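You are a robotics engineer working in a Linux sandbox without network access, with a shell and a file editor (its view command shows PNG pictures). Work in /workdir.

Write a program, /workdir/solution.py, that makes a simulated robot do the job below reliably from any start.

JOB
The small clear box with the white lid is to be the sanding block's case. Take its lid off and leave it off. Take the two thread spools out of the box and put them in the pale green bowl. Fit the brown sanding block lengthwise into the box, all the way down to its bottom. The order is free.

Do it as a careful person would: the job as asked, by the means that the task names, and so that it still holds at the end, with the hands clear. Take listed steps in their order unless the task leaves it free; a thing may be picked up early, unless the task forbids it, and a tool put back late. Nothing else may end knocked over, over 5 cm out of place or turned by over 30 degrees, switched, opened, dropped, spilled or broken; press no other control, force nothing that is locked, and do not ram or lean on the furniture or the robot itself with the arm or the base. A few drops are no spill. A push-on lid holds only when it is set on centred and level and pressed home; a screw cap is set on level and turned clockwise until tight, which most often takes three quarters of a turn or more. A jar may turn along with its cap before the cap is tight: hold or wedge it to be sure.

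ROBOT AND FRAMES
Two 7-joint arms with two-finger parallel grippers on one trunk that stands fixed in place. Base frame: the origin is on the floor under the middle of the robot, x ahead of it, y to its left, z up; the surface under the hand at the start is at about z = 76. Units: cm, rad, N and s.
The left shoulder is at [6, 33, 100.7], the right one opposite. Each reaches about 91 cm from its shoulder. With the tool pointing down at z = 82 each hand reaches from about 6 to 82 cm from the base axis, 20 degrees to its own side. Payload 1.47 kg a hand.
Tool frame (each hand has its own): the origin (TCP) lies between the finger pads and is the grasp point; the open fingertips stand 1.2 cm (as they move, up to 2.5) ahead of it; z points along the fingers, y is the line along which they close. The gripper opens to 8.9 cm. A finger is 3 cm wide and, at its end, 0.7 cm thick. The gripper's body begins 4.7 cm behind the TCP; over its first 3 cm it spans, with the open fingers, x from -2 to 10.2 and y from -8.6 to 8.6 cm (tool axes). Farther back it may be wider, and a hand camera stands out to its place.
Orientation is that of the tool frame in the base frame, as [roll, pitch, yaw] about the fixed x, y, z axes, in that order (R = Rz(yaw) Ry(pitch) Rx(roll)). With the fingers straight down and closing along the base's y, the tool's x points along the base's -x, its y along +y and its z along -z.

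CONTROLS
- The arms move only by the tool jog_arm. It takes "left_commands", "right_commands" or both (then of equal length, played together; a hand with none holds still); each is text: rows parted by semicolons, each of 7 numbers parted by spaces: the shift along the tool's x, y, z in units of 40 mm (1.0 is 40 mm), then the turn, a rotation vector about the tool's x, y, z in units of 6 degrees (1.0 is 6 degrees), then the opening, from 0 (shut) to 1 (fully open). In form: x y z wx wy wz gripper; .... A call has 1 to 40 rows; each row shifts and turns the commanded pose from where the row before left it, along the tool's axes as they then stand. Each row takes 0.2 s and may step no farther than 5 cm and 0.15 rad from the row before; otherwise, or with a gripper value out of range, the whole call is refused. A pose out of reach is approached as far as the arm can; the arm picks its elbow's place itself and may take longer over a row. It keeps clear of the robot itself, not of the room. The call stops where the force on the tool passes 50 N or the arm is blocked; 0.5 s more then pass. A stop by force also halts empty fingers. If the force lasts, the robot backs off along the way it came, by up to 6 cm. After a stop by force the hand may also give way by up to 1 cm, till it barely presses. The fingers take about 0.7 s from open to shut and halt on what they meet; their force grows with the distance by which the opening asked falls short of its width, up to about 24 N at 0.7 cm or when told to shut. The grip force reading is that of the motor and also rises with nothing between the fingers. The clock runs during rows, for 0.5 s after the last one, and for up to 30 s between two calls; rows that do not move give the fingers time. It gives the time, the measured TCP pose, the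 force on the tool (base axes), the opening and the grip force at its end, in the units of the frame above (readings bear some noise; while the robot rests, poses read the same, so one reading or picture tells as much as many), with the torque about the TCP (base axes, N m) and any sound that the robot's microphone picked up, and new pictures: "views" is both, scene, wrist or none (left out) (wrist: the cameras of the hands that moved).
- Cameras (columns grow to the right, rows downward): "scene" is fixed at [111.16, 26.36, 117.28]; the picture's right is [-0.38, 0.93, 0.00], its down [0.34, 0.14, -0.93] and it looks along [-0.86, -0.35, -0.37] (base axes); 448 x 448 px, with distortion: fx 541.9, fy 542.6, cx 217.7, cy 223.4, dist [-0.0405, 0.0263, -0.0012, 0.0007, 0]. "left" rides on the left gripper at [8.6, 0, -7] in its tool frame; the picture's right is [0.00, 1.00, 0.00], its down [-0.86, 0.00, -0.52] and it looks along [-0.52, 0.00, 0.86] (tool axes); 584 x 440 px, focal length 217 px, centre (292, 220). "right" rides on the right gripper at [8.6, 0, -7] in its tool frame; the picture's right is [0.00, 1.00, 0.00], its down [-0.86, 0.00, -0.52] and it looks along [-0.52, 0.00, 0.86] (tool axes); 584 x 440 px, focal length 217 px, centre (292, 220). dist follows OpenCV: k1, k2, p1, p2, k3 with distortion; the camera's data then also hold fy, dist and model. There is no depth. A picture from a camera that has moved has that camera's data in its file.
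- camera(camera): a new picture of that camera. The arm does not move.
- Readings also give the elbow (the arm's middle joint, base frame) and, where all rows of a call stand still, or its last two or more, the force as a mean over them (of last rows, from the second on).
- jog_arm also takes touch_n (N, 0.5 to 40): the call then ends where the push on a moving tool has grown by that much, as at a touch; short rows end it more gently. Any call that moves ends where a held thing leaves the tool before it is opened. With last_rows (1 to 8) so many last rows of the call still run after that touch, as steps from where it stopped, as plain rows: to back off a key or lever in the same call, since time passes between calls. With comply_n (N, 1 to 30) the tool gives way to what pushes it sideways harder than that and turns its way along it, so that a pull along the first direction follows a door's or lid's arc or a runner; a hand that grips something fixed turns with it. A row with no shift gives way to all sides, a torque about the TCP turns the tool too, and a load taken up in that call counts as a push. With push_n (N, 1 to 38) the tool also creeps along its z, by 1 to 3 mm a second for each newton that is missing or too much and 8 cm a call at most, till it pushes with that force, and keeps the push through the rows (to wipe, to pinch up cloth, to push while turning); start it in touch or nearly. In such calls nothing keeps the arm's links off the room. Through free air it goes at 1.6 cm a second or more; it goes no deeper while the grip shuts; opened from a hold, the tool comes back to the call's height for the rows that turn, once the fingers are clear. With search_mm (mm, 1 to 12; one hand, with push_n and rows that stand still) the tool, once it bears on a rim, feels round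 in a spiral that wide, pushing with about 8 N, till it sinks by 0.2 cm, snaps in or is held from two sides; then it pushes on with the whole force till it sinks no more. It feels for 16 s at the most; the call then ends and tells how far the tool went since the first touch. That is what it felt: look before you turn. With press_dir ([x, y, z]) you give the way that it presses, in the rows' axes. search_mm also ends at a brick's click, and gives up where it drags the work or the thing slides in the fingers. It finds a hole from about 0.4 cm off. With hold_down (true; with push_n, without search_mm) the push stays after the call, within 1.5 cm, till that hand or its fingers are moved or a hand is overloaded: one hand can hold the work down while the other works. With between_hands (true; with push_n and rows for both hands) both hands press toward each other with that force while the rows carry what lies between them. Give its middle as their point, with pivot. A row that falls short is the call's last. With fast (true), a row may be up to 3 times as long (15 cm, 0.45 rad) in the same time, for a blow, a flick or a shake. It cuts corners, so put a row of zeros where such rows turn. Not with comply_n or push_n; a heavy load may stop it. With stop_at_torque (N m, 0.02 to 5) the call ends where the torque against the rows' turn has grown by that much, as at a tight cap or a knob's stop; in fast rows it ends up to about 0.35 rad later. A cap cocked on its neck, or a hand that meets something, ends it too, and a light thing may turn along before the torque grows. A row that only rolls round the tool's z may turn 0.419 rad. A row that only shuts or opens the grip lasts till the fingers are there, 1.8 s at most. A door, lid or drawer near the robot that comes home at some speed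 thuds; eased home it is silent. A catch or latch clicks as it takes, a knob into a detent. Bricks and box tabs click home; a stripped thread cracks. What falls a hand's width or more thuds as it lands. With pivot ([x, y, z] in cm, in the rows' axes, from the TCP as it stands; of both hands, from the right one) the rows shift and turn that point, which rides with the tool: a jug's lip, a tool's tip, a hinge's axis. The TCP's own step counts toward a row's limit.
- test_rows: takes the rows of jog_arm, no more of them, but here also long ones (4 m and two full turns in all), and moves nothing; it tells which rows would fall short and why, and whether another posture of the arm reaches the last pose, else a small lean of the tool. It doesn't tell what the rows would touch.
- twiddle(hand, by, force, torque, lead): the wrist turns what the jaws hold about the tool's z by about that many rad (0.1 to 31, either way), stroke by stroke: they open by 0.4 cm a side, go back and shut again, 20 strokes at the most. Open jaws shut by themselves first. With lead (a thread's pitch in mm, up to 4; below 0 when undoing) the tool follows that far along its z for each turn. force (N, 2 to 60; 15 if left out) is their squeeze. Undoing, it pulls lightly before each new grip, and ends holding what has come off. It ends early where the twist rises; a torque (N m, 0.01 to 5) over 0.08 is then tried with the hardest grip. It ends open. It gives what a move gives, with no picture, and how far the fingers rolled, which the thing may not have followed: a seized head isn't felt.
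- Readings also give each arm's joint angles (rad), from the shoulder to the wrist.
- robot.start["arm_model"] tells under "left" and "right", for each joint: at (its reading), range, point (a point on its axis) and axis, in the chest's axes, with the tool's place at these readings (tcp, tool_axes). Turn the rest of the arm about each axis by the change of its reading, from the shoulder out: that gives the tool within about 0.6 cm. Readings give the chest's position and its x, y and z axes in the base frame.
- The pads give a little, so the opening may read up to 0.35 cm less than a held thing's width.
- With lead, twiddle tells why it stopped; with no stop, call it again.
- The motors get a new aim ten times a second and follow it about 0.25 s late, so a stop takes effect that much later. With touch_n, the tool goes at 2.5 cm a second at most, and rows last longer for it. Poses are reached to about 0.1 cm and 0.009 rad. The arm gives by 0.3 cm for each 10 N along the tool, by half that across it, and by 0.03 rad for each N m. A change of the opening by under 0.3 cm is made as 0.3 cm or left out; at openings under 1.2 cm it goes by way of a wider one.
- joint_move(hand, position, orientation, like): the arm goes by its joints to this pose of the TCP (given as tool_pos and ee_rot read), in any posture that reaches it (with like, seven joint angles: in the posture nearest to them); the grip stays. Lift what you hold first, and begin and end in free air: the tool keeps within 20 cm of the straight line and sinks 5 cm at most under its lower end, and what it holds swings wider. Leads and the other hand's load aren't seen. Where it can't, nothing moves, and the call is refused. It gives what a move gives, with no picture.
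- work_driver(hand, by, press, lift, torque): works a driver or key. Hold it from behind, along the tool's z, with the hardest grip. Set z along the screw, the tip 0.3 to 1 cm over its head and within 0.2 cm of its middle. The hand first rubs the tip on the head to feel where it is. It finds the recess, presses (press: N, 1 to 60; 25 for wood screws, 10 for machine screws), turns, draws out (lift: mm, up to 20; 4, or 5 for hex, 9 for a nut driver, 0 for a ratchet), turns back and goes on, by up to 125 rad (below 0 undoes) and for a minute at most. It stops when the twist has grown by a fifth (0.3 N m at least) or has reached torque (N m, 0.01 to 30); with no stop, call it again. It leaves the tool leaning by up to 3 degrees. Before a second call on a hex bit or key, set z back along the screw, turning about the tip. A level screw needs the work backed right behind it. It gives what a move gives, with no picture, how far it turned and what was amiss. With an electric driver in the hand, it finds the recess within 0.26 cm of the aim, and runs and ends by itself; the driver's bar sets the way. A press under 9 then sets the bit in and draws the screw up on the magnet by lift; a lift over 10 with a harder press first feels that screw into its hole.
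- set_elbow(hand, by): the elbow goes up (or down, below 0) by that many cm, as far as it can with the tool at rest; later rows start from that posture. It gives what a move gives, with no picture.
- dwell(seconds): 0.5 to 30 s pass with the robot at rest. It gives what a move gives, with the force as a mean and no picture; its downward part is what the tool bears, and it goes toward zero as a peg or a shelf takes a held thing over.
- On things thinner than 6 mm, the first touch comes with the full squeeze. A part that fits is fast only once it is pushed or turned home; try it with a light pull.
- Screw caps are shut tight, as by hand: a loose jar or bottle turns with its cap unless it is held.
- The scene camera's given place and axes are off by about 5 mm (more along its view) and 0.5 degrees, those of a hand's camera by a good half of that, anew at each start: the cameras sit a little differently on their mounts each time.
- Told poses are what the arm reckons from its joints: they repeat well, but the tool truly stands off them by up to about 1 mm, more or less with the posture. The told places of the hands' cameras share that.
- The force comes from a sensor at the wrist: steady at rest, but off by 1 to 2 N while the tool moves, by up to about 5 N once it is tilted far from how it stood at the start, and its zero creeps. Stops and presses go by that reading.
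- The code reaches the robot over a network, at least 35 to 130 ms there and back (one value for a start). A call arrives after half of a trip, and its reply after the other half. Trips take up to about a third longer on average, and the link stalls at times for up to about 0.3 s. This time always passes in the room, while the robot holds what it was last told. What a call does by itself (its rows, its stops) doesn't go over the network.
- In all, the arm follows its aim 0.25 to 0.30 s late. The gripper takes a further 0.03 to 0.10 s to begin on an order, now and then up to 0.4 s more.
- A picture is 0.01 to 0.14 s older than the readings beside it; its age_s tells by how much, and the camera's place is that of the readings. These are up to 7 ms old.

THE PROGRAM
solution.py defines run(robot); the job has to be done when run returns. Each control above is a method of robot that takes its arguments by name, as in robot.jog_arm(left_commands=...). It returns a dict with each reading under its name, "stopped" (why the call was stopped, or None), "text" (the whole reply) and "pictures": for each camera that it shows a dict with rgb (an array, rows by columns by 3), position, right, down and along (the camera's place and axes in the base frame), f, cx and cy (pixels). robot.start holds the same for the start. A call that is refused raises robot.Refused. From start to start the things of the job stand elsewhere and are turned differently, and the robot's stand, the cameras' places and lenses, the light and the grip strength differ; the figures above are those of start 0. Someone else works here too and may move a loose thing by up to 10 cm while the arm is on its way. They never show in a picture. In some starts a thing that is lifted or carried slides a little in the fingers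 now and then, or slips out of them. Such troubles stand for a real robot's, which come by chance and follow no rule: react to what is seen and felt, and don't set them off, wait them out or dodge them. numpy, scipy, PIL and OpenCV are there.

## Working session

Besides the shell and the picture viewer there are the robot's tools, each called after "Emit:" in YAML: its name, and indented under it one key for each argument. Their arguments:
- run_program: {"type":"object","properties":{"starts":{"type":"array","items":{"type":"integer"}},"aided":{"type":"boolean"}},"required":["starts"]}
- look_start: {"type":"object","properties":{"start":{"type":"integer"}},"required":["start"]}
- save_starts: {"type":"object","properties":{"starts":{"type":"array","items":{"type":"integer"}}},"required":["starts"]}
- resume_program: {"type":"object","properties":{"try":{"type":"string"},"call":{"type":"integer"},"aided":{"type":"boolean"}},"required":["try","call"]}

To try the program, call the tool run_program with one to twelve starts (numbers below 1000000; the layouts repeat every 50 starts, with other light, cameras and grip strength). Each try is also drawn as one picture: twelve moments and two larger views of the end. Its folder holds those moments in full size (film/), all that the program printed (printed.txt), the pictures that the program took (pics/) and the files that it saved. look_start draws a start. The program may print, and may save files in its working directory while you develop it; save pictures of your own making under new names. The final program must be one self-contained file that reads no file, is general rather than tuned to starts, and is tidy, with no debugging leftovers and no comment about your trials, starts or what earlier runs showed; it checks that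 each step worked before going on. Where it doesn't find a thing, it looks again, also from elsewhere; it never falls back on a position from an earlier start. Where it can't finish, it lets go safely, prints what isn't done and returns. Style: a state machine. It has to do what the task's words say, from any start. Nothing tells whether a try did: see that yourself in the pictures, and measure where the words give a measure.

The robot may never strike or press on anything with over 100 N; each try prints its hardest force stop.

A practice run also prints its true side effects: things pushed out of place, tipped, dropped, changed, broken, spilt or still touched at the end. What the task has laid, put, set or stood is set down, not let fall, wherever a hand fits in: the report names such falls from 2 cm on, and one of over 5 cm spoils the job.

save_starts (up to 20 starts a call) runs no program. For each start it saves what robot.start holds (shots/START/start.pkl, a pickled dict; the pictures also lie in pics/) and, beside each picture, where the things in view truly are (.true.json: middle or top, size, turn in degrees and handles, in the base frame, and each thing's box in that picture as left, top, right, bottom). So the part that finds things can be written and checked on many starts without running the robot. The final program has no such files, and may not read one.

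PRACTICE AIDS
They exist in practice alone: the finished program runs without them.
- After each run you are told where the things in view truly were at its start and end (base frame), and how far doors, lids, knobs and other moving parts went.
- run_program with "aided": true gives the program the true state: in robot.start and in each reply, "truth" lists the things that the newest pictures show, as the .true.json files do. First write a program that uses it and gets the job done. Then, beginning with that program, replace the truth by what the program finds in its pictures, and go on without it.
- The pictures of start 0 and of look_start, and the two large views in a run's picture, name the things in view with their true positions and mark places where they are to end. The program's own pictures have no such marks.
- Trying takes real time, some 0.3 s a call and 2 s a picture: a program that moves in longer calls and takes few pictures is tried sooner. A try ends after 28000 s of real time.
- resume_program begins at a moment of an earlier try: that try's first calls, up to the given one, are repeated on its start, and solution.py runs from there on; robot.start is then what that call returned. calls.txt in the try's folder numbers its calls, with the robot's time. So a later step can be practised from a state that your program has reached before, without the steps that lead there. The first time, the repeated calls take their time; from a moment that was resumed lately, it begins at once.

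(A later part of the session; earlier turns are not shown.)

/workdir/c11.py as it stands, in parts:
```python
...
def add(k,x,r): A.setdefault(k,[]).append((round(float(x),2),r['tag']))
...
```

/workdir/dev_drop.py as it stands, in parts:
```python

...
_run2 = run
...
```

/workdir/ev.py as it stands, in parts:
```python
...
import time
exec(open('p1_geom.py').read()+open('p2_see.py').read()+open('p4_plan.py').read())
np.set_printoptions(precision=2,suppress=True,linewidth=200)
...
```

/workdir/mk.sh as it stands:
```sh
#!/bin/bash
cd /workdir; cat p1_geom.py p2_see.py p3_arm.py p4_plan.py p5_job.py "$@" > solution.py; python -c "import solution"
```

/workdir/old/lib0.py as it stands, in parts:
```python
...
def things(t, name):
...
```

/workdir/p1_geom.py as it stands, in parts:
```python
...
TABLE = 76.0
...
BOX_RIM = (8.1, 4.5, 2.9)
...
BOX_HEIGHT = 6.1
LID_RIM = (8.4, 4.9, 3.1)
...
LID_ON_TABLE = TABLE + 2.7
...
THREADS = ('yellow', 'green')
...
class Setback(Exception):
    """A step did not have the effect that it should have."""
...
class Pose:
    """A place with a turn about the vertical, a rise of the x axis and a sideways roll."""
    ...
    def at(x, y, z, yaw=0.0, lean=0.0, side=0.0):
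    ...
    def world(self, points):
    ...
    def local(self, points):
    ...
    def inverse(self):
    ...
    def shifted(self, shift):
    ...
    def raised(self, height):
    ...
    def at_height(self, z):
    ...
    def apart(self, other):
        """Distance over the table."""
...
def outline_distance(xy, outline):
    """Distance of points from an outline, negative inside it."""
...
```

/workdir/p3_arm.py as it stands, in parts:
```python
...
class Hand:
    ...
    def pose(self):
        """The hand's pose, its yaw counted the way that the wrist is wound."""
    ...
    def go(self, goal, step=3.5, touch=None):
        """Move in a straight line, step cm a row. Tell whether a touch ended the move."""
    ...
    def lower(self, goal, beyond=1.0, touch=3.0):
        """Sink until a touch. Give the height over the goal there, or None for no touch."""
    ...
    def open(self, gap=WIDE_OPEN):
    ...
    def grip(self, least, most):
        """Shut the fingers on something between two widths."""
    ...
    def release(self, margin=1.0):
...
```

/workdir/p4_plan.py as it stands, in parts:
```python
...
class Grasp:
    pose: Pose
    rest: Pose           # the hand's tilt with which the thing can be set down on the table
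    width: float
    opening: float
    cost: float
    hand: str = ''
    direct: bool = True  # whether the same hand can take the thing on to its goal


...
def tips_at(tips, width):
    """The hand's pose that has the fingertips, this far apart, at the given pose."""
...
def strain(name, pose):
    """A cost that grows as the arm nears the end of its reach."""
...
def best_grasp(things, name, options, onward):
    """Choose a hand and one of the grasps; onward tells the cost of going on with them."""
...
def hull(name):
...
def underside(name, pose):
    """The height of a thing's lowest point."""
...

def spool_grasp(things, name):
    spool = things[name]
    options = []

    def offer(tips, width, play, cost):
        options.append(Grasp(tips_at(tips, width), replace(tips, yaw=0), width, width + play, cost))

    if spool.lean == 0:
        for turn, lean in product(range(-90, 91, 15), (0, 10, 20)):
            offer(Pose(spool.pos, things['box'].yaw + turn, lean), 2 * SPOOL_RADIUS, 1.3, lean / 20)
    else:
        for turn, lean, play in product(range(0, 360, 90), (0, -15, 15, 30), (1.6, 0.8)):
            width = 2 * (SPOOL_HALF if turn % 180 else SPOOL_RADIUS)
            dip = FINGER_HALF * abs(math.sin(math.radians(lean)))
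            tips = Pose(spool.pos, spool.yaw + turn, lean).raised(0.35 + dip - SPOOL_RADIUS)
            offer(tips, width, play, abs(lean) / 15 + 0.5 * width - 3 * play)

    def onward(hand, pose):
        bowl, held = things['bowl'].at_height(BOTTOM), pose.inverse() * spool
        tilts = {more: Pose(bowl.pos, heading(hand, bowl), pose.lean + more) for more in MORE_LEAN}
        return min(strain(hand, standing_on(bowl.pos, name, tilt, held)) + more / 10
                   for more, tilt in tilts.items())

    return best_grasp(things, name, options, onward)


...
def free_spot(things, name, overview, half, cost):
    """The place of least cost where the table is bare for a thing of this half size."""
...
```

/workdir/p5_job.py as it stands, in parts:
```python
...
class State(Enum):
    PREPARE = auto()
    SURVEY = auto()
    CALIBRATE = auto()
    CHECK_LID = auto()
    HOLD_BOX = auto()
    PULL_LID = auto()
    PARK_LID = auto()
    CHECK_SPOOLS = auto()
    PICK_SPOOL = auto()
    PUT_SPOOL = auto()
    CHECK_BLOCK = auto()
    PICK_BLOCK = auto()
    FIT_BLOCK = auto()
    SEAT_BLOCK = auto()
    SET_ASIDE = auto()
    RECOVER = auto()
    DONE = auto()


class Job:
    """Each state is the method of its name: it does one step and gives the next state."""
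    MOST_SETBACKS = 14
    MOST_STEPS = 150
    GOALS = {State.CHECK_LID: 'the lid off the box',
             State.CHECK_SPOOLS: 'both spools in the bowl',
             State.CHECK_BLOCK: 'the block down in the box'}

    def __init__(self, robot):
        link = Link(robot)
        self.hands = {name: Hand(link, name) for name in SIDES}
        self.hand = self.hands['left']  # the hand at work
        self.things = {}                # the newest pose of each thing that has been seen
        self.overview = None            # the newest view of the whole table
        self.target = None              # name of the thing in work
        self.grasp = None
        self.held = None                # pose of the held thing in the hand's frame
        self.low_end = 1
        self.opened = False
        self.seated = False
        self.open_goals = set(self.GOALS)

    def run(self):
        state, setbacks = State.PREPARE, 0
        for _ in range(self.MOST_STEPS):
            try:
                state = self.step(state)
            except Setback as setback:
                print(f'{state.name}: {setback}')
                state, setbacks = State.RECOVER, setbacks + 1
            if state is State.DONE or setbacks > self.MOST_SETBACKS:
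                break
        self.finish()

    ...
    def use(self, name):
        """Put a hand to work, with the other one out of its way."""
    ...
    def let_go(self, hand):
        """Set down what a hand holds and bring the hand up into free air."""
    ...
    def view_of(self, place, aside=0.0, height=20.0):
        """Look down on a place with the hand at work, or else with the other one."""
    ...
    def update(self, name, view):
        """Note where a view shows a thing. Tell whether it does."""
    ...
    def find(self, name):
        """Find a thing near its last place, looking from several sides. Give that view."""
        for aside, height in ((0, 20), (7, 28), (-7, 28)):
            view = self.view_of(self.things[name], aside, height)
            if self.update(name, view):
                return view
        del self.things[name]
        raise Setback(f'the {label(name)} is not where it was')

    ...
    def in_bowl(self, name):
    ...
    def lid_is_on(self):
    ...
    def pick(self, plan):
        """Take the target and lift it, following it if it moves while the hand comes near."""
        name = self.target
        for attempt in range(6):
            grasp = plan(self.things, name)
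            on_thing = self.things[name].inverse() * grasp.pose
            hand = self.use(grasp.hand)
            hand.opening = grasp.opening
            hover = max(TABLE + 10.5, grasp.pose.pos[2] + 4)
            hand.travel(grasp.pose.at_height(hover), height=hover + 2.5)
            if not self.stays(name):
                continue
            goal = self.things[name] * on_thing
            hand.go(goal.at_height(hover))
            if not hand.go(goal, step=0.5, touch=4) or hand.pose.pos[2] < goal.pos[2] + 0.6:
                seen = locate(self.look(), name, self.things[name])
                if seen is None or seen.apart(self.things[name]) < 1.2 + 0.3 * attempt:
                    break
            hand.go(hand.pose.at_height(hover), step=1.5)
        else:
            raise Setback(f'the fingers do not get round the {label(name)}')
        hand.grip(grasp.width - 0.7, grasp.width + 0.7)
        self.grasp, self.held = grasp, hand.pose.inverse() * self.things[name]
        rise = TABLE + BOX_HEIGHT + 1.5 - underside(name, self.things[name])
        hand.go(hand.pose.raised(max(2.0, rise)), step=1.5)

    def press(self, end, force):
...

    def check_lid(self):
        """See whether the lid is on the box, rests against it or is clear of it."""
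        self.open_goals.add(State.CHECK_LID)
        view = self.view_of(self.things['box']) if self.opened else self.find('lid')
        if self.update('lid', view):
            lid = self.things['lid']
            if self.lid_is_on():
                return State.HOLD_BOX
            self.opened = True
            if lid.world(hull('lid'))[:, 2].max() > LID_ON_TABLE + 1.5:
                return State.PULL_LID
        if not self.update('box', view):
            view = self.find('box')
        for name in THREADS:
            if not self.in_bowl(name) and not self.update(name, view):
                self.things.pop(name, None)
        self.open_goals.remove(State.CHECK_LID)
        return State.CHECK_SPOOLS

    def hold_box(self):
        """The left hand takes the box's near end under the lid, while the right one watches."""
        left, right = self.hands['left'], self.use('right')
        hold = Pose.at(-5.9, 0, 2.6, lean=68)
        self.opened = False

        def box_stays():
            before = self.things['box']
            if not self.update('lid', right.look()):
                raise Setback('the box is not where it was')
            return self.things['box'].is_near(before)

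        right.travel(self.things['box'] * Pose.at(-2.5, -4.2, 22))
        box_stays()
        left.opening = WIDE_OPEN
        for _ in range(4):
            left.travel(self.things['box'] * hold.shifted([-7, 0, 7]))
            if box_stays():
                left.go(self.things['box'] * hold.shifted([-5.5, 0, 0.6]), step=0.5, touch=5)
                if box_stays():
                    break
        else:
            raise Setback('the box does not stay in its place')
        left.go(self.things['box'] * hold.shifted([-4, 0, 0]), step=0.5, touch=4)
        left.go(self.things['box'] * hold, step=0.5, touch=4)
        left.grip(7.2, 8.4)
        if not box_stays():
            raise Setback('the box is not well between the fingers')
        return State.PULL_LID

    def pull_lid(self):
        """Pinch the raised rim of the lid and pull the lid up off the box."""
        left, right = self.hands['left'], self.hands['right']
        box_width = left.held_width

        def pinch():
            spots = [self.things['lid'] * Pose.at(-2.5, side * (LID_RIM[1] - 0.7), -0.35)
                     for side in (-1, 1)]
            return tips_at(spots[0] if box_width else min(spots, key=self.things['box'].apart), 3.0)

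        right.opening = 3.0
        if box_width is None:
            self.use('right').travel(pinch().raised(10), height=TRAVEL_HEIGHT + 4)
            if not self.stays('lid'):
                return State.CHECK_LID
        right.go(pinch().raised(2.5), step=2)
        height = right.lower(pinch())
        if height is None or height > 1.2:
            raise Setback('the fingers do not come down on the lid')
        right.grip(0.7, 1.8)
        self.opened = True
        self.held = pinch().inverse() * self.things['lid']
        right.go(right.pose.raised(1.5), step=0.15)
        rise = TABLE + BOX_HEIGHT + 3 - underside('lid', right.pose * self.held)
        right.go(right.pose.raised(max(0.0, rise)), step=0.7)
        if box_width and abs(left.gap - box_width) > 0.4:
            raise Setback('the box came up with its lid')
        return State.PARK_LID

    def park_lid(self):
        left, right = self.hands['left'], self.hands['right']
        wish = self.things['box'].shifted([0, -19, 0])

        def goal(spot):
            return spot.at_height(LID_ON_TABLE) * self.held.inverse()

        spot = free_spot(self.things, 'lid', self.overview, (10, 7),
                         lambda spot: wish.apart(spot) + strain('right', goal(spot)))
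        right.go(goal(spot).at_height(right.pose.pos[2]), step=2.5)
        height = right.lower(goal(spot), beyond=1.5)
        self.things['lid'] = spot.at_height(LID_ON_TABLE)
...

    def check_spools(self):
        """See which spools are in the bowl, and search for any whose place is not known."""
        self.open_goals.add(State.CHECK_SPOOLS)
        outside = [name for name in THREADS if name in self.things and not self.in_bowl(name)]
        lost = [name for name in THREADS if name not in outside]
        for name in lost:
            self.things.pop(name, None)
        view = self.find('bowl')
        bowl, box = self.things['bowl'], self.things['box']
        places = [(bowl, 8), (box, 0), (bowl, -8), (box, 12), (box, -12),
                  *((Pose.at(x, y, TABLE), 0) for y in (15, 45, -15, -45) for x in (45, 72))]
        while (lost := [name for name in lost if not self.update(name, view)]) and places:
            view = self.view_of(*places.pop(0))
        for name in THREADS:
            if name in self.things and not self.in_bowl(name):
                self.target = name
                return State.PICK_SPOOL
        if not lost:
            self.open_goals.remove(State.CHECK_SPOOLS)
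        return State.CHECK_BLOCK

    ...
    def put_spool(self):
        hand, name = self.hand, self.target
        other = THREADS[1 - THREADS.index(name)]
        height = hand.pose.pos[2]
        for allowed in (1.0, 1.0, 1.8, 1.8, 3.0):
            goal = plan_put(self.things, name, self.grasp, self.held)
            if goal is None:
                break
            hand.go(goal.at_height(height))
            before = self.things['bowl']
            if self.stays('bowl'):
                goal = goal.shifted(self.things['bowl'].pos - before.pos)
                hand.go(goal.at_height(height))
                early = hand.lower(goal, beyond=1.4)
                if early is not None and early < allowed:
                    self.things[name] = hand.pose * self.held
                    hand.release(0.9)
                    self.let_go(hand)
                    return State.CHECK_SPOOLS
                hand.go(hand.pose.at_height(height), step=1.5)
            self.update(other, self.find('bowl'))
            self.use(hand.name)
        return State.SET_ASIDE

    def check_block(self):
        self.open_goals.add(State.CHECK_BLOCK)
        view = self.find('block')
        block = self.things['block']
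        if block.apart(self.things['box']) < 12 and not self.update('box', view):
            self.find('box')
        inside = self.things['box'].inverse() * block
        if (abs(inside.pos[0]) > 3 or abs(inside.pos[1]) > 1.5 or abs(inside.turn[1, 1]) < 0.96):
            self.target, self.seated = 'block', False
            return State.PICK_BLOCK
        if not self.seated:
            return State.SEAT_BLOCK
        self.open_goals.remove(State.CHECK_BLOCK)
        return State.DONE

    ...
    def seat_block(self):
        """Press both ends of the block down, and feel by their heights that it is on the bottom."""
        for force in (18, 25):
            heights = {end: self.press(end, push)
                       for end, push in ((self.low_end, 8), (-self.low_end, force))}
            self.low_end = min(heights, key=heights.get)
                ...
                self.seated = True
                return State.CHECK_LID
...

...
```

View /workdir/v/a.png

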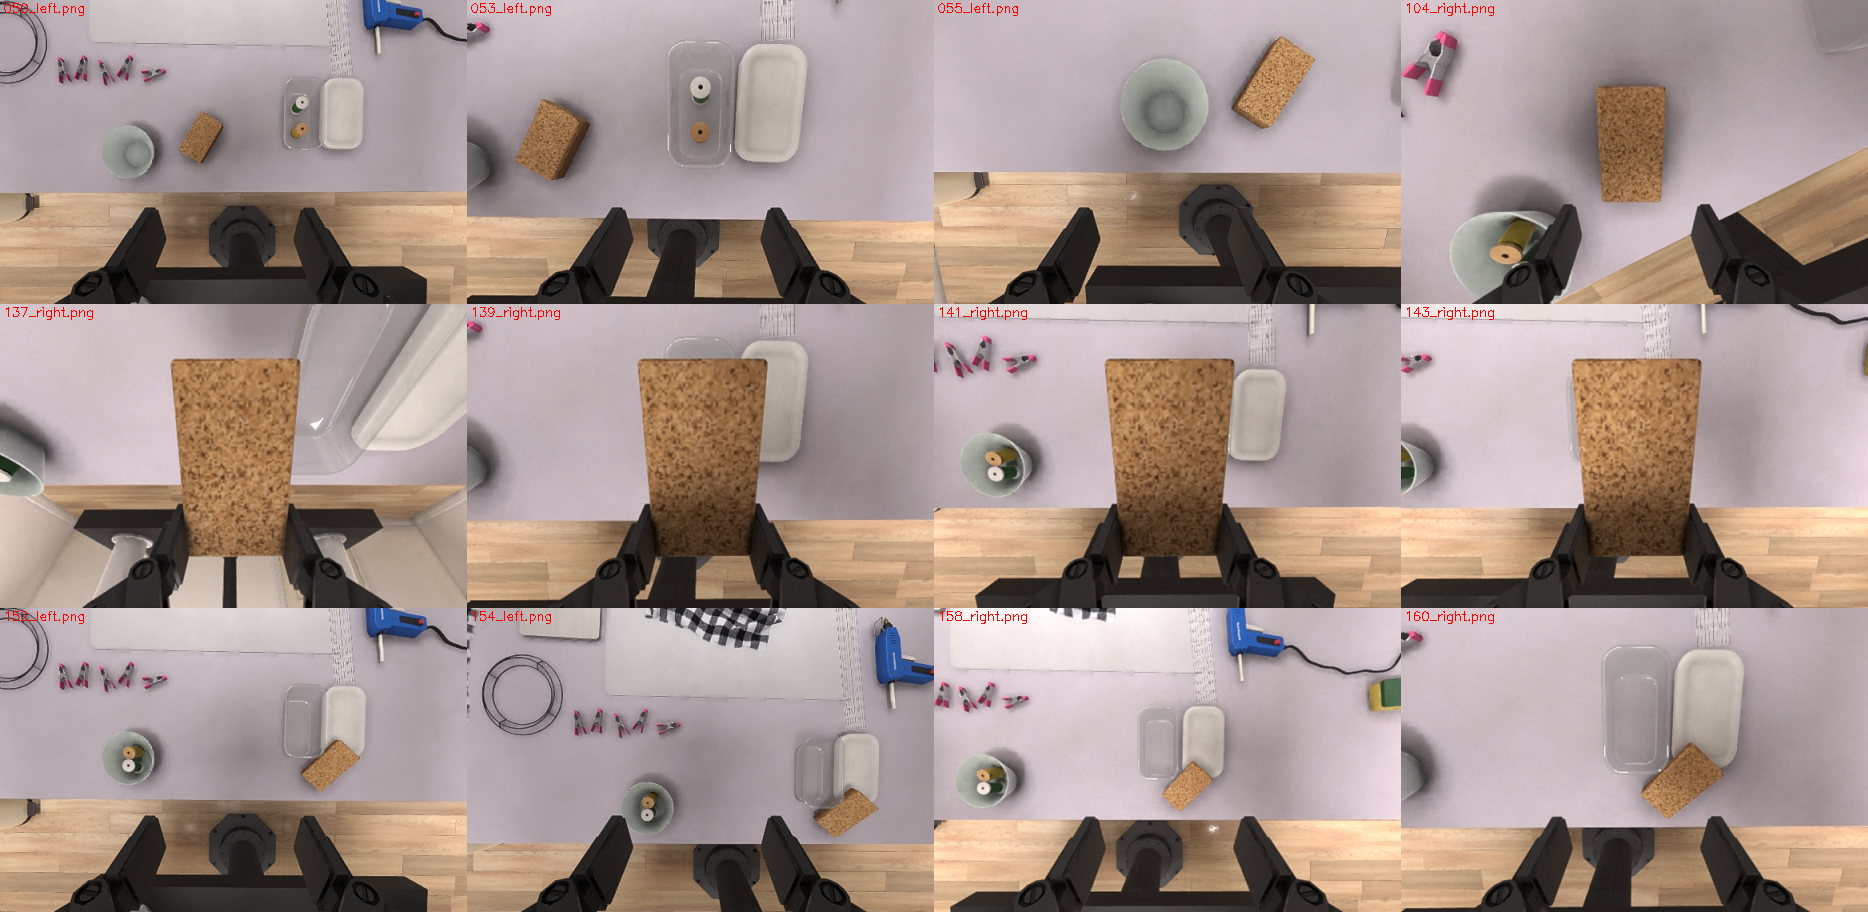

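```bash
cd /workdir && mkdir -p old/v19 && cp p1_geom.py p2_see.py p3_arm.py p4_plan.py p5_job.py old/v19/ && cat ev.py c11.py && python - <<'E'
import re
s=open('p4_plan.py').read()
s=s.replace("""    cost: float
    hand: str = ''
""","""    cost: float
    feel: float = 0.0    # how much higher or lower than the pose the fingers may come to rest
    hand: str = ''
""")
s=s.replace('''def spool_grasp(things, name):''','''def lid_pinch(lid, side):
    """A grasp of the raised rim on one of the lid's long sides."""
    tips = Pose.at(-2.5, side * (LID_RIM[1] - 0.7), -0.35)
    return Grasp(tips_at(lid * tips, 3.0), tips, width=1.25, opening=3.0, cost=0.0, feel=1.0)


def lid_grasp(things, name):
    options = [lid_pinch(things[name] * Pose.at(0, 0, 0, turn), side)
               for turn, side in product((0, 180), (-1, 1))]
    return best_grasp(things, name, options, lambda hand, _: 5 * (hand == 'left'))


def spool_grasp(things, name):''')
open('p4_plan.py','w').write(s)

s=open('p5_job.py').read()
s=s.replace("""    PULL_LID = auto()
""","""    PULL_LID = auto()
    PICK_LID = auto()
""")
s=s.replace("""        self.opened = False
        self.seated = False
""","""        self.opened = False
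        self.lid_picks = 0
        self.seated = None              # whether the block was felt on the bottom, once pressed
""")
s=s.replace("""                state, setbacks = State.RECOVER, setbacks + 1
""","""                carrying = state in self.CARRYING and self.hand.held_width is not None
                state, setbacks = State.SET_ASIDE if carrying else State.RECOVER, setbacks + 1
""")
s=s.replace("""             State.CHECK_BLOCK: 'the block down in the box'}
""","""             State.CHECK_BLOCK: 'the block down in the box'}
    CARRYING = (State.PUT_SPOOL, State.FIT_BLOCK)
""")
s=s.replace("""        for aside, height in ((0, 20), (7, 28), (-7, 28)):
            view""","""        blocked = self.hand.held_width is not None and self.target == 'block'
        for aside, height in ((16, 20), (-16, 20)) if blocked else ((0, 20), (7, 28), (-7, 28)):
            view""")
s=s.replace("""            if not hand.go(goal, step=0.5, touch=4) or hand.pose.pos[2] < goal.pos[2] + 0.6:
""","""            early = hand.lower(goal, beyond=grasp.feel)
            if early is None or early < 0.6 + grasp.feel:
""")
s=s.replace("""        self.grasp, self.held = grasp, hand.pose.inverse() * self.things[name]
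        rise = TABLE + BOX_HEIGHT + 1.5 - underside(name, self.things[name])
        hand.go(hand.pose.raised(max(2.0, rise)), step=1.5)
""","""        self.grasp = grasp
        self.held = (goal if grasp.feel else hand.pose).inverse() * self.things[name]
        self.lift()

    def lift(self, over=1.5, step=1.5):
        \"\"\"Raise the held thing over the height of the box.\"\"\"
        rise = TABLE + BOX_HEIGHT + over - underside(self.target, self.hand.pose * self.held)
        self.hand.go(self.hand.pose.raised(max(2.0, rise)), step)
""")
a=s.index('    def check_lid'); b=s.index('    def hold_box')
s=s[:a]+'''    def check_lid(self):
        """See whether the lid is on the box, lies in the way or is clear of it."""
        self.open_goals.add(State.CHECK_LID)
        self.target = 'lid'
        view = self.view_of(self.things['box']) if self.opened else self.find('lid')
        if self.update('lid', view):
            if self.lid_is_on():
                return State.HOLD_BOX
            self.opened = True
            rim = self.things['box'].local(self.things['lid'].world(hull('lid')))
            propped = TABLE + rim[:, 2].max() > LID_ON_TABLE + 1.5
            if outline_distance(rim[:, :2], BOX_RIM).min() < 4 and (propped or self.lid_picks < 2):
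                return State.PICK_LID
        if not self.update('box', view):
            view = self.find('box')
        for name in THREADS:
            if not self.in_bowl(name) and not self.update(name, view):
                self.things.pop(name, None)
        self.open_goals.remove(State.CHECK_LID)
        return State.CHECK_SPOOLS

'''+s[b:]
a=s.index('    def pull_lid'); b=s.index('    def check_spools')
s=s[:a]+'''    def pull_lid(self):
        """Pinch the raised rim of the lid and pull the lid up off the held box."""
        left, right = self.hands['left'], self.hands['right']
        box_width = left.held_width
        grasp = lid_pinch(self.things['lid'], side=-1)
        right.opening = grasp.opening
        right.go(grasp.pose.raised(2.5), step=2)
        early = right.lower(grasp.pose, beyond=grasp.feel)
        if early is None or early > 1.2:
            raise Setback('the fingers do not come down on the lid')
        right.grip(0.7, 1.8)
        self.opened = True
        self.held = grasp.pose.inverse() * self.things['lid']
        right.go(right.pose.raised(1.5), step=0.15)
        self.lift(over=3, step=0.7)
        if abs(left.gap - box_width) > 0.4:
            raise Setback('the box came up with its lid')
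        return State.PARK_LID

    def pick_lid(self):
        """Take up a loose lid."""
        self.lid_picks += 1
        self.pick(lid_grasp)
        self.lift(over=3)
        return State.PARK_LID

    def park_lid(self):
        hand = self.hand
        wish = self.things['box'].shifted([0, -19, 0])

        def goal(spot):
            lid = replace(spot.at_height(LID_ON_TABLE), yaw=self.held.yaw)
            return lid * self.held.inverse()

        spot = free_spot(self.things, 'lid', self.overview, (10, 7),
                         lambda spot: wish.apart(spot) + strain(hand.name, goal(spot)))
        hand.go(goal(spot).at_height(hand.pose.pos[2]), step=2.5)
        height = hand.lower(goal(spot), beyond=1.5)
        self.things['lid'] = spot.at_height(LID_ON_TABLE)
        if height is None or height > 3:
            self.opened = height is None
            raise Setback('the lid does not meet the table')
        hand.release(1.6)
        self.let_go(hand)
        self.let_go(self.hands['left'])
        self.use('left')
        return State.CHECK_LID

'''+s[b:]
s=s.replace("""        if (abs(inside.pos[0]) > 3 or abs(inside.pos[1]) > 1.5 or abs(inside.turn[1, 1]) < 0.96):
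            self.target, self.seated = 'block', False
""","""        in_line = abs(inside.pos[0]) < 3 and abs(inside.pos[1]) < 1.5 and abs(inside.turn[1, 1]) > 0.96
        if not in_line or self.seated is False:
            self.target, self.seated = 'block', None
""")
s=s.replace("""        for force in (18, 25):
            heights""","""        self.seated = False
        for force in (18, 25):
            heights""")
s=s.replace("""        hand, name = self.hand, self.target
        start = hand.pose
""","""        hand, name = self.hand, self.target
        self.lift()
        start = hand.pose
""")
open('p5_job.py','w').write(s)
E
```

```text
from data import *
import time
exec(open('p1_geom.py').read()+open('p2_see.py').read()+open('p4_plan.py').read())
np.set_printoptions(precision=2,suppress=True,linewidth=200)
NAMES={'notions box':'box','lid':'lid','bead bowl':'bowl','sanding block':'block','thread spool':'spool'}
def truth(r,n):
    out=[]
    for o in r['truth']:
        if NAMES[o['name']]==n:
            z={'lid':o['foot_top_z'][1],'box':76,'bowl':76}.get(n,o['centre'][2])
            out.append(Pose.at(*o['centre'][:2],z,wrap(o['yaw'],180),o['tilt']))
    return out
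def views(run,states=None):
    R=[load(f) for f in files(run)];S={}
    mk=lambda r,s:View(r['picture'],Pose.at(*r['pose']),r['gap'],s)
    edge=mk(R[0],None).table_edge
    for r in R:
        if r['state']=='CALIBRATE':
            v=mk(r,None);e=find_camera_error(v)
            if e is not None: S[r['hand']]=Sight(e,v.table_colour,edge)
    for r in R:
        if states and r['state'] not in states: continue
        r['things']={k:Pose.at(*p) for k,p in r['things'].items()};r['sight']=S.get(r['hand'])
        yield r,mk(r,r['sight'])
def runs(pat): return [d.split('/')[1] for p in pat.split(',') for d in sorted(glob.glob('runs/'+p))]
def draw(r,v,items,rows=380):
    im=r['picture']['rgb'][...,::-1].copy()
    c,_=cv2.findContours(v.hidden,cv2.RETR_LIST,cv2.CHAIN_APPROX_NONE);cv2.drawContours(im,c,-1,(255,128,0),1)
    for hull,pose,colr in items:
        if pose is None: continue
        uv=cv2.convexHull((v.project(pose.world(HULLS[hull]))*16).astype(np.int32))
        cv2.polylines(im,[uv],True,colr,1,cv2.LINE_AA,4)
    return im[:rows]
from ev import *
# margins of the spool and box finders
A={};bad=[]
def add(k,x,r): A.setdefault(k,[]).append((round(float(x),2),r['tag']))
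for run in runs(sys.argv[1]):
    for r,v in views(run,('CHECK_LID','CHECK_SPOOLS','PICK_SPOOL','FIT_BLOCK')):
        if int(r['tag'][-3:])<8: continue
        if r['state']=='FIT_BLOCK':
            t=truth(r,'block')[0];h=v.hand.inverse()*t;way=1 if h.pos[0]>0 else -1
            h=find_held_block(v,v.hand.inverse()*Pose(t.pos,t.yaw,-way*t.lean))
            if h is None: continue
            v.hide((v.hand*h).world(HULLS['block']*1.08))
        if r['state'] in('FIT_BLOCK','CHECK_LID'):
            t=truth(r,'box')[0];m=fit_box(v,t.shifted([.3,.3,0]))[0];k=r['state']+(' hover' if m.shown<.5 else '')
            add('box edged '+k,m.edged,r);add('box filled',m.filled,r)
            for d in((3.5,0,0),(-3.5,0,0),(0,3,0),(0,-19,0),(0,10,0)):
                for m in fit_box(v,t.shifted(d)):
                    if m.pose.apart(t)>1.2 and m.shown>.2 and m.filled>.35: add('box false '+k,-m.edged,r)
        if r['state']=='FIT_BLOCK': continue
        T=truth(r,'spool');C=[(s,p,c) for c in THREADS for k in(standing_spools,lying_spools) for s,p in k(v,c)]
        add('false',-max([s for s,p,c in C if all(p.apart(t)>3.5 for t in T)]+[0]),r)
        for t in T:
            u=v.project(t.pos+[0,0,2]).astype(int);up=abs(wrap(t.lean,180))<30
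            if not(120<u[0]<464 and 30<u[1]<380) or v.hidden[u[1],u[0]]: continue
            a=max([s for s,p,c in C if p.apart(t)<.7 and (p.lean==0)==up]+[0]);b=max([s for s,p,c in C if p.apart(t)<2.3 and (p.lean==0)!=up]+[0])
            add('%s %s'%('up' if up else 'lying',r['state']),a,r);add('margin %s'%up,a-b,r)
for k,a in sorted(A.items()): a.sort();print(k,len(a),'med',a[len(a)//2][0],' '.join('%s@%s'%x for x in a[:6]))
```

```bash
cd /workdir && ./mk.sh dev.py dev_drop.py && echo ok
```

```text
ok
```

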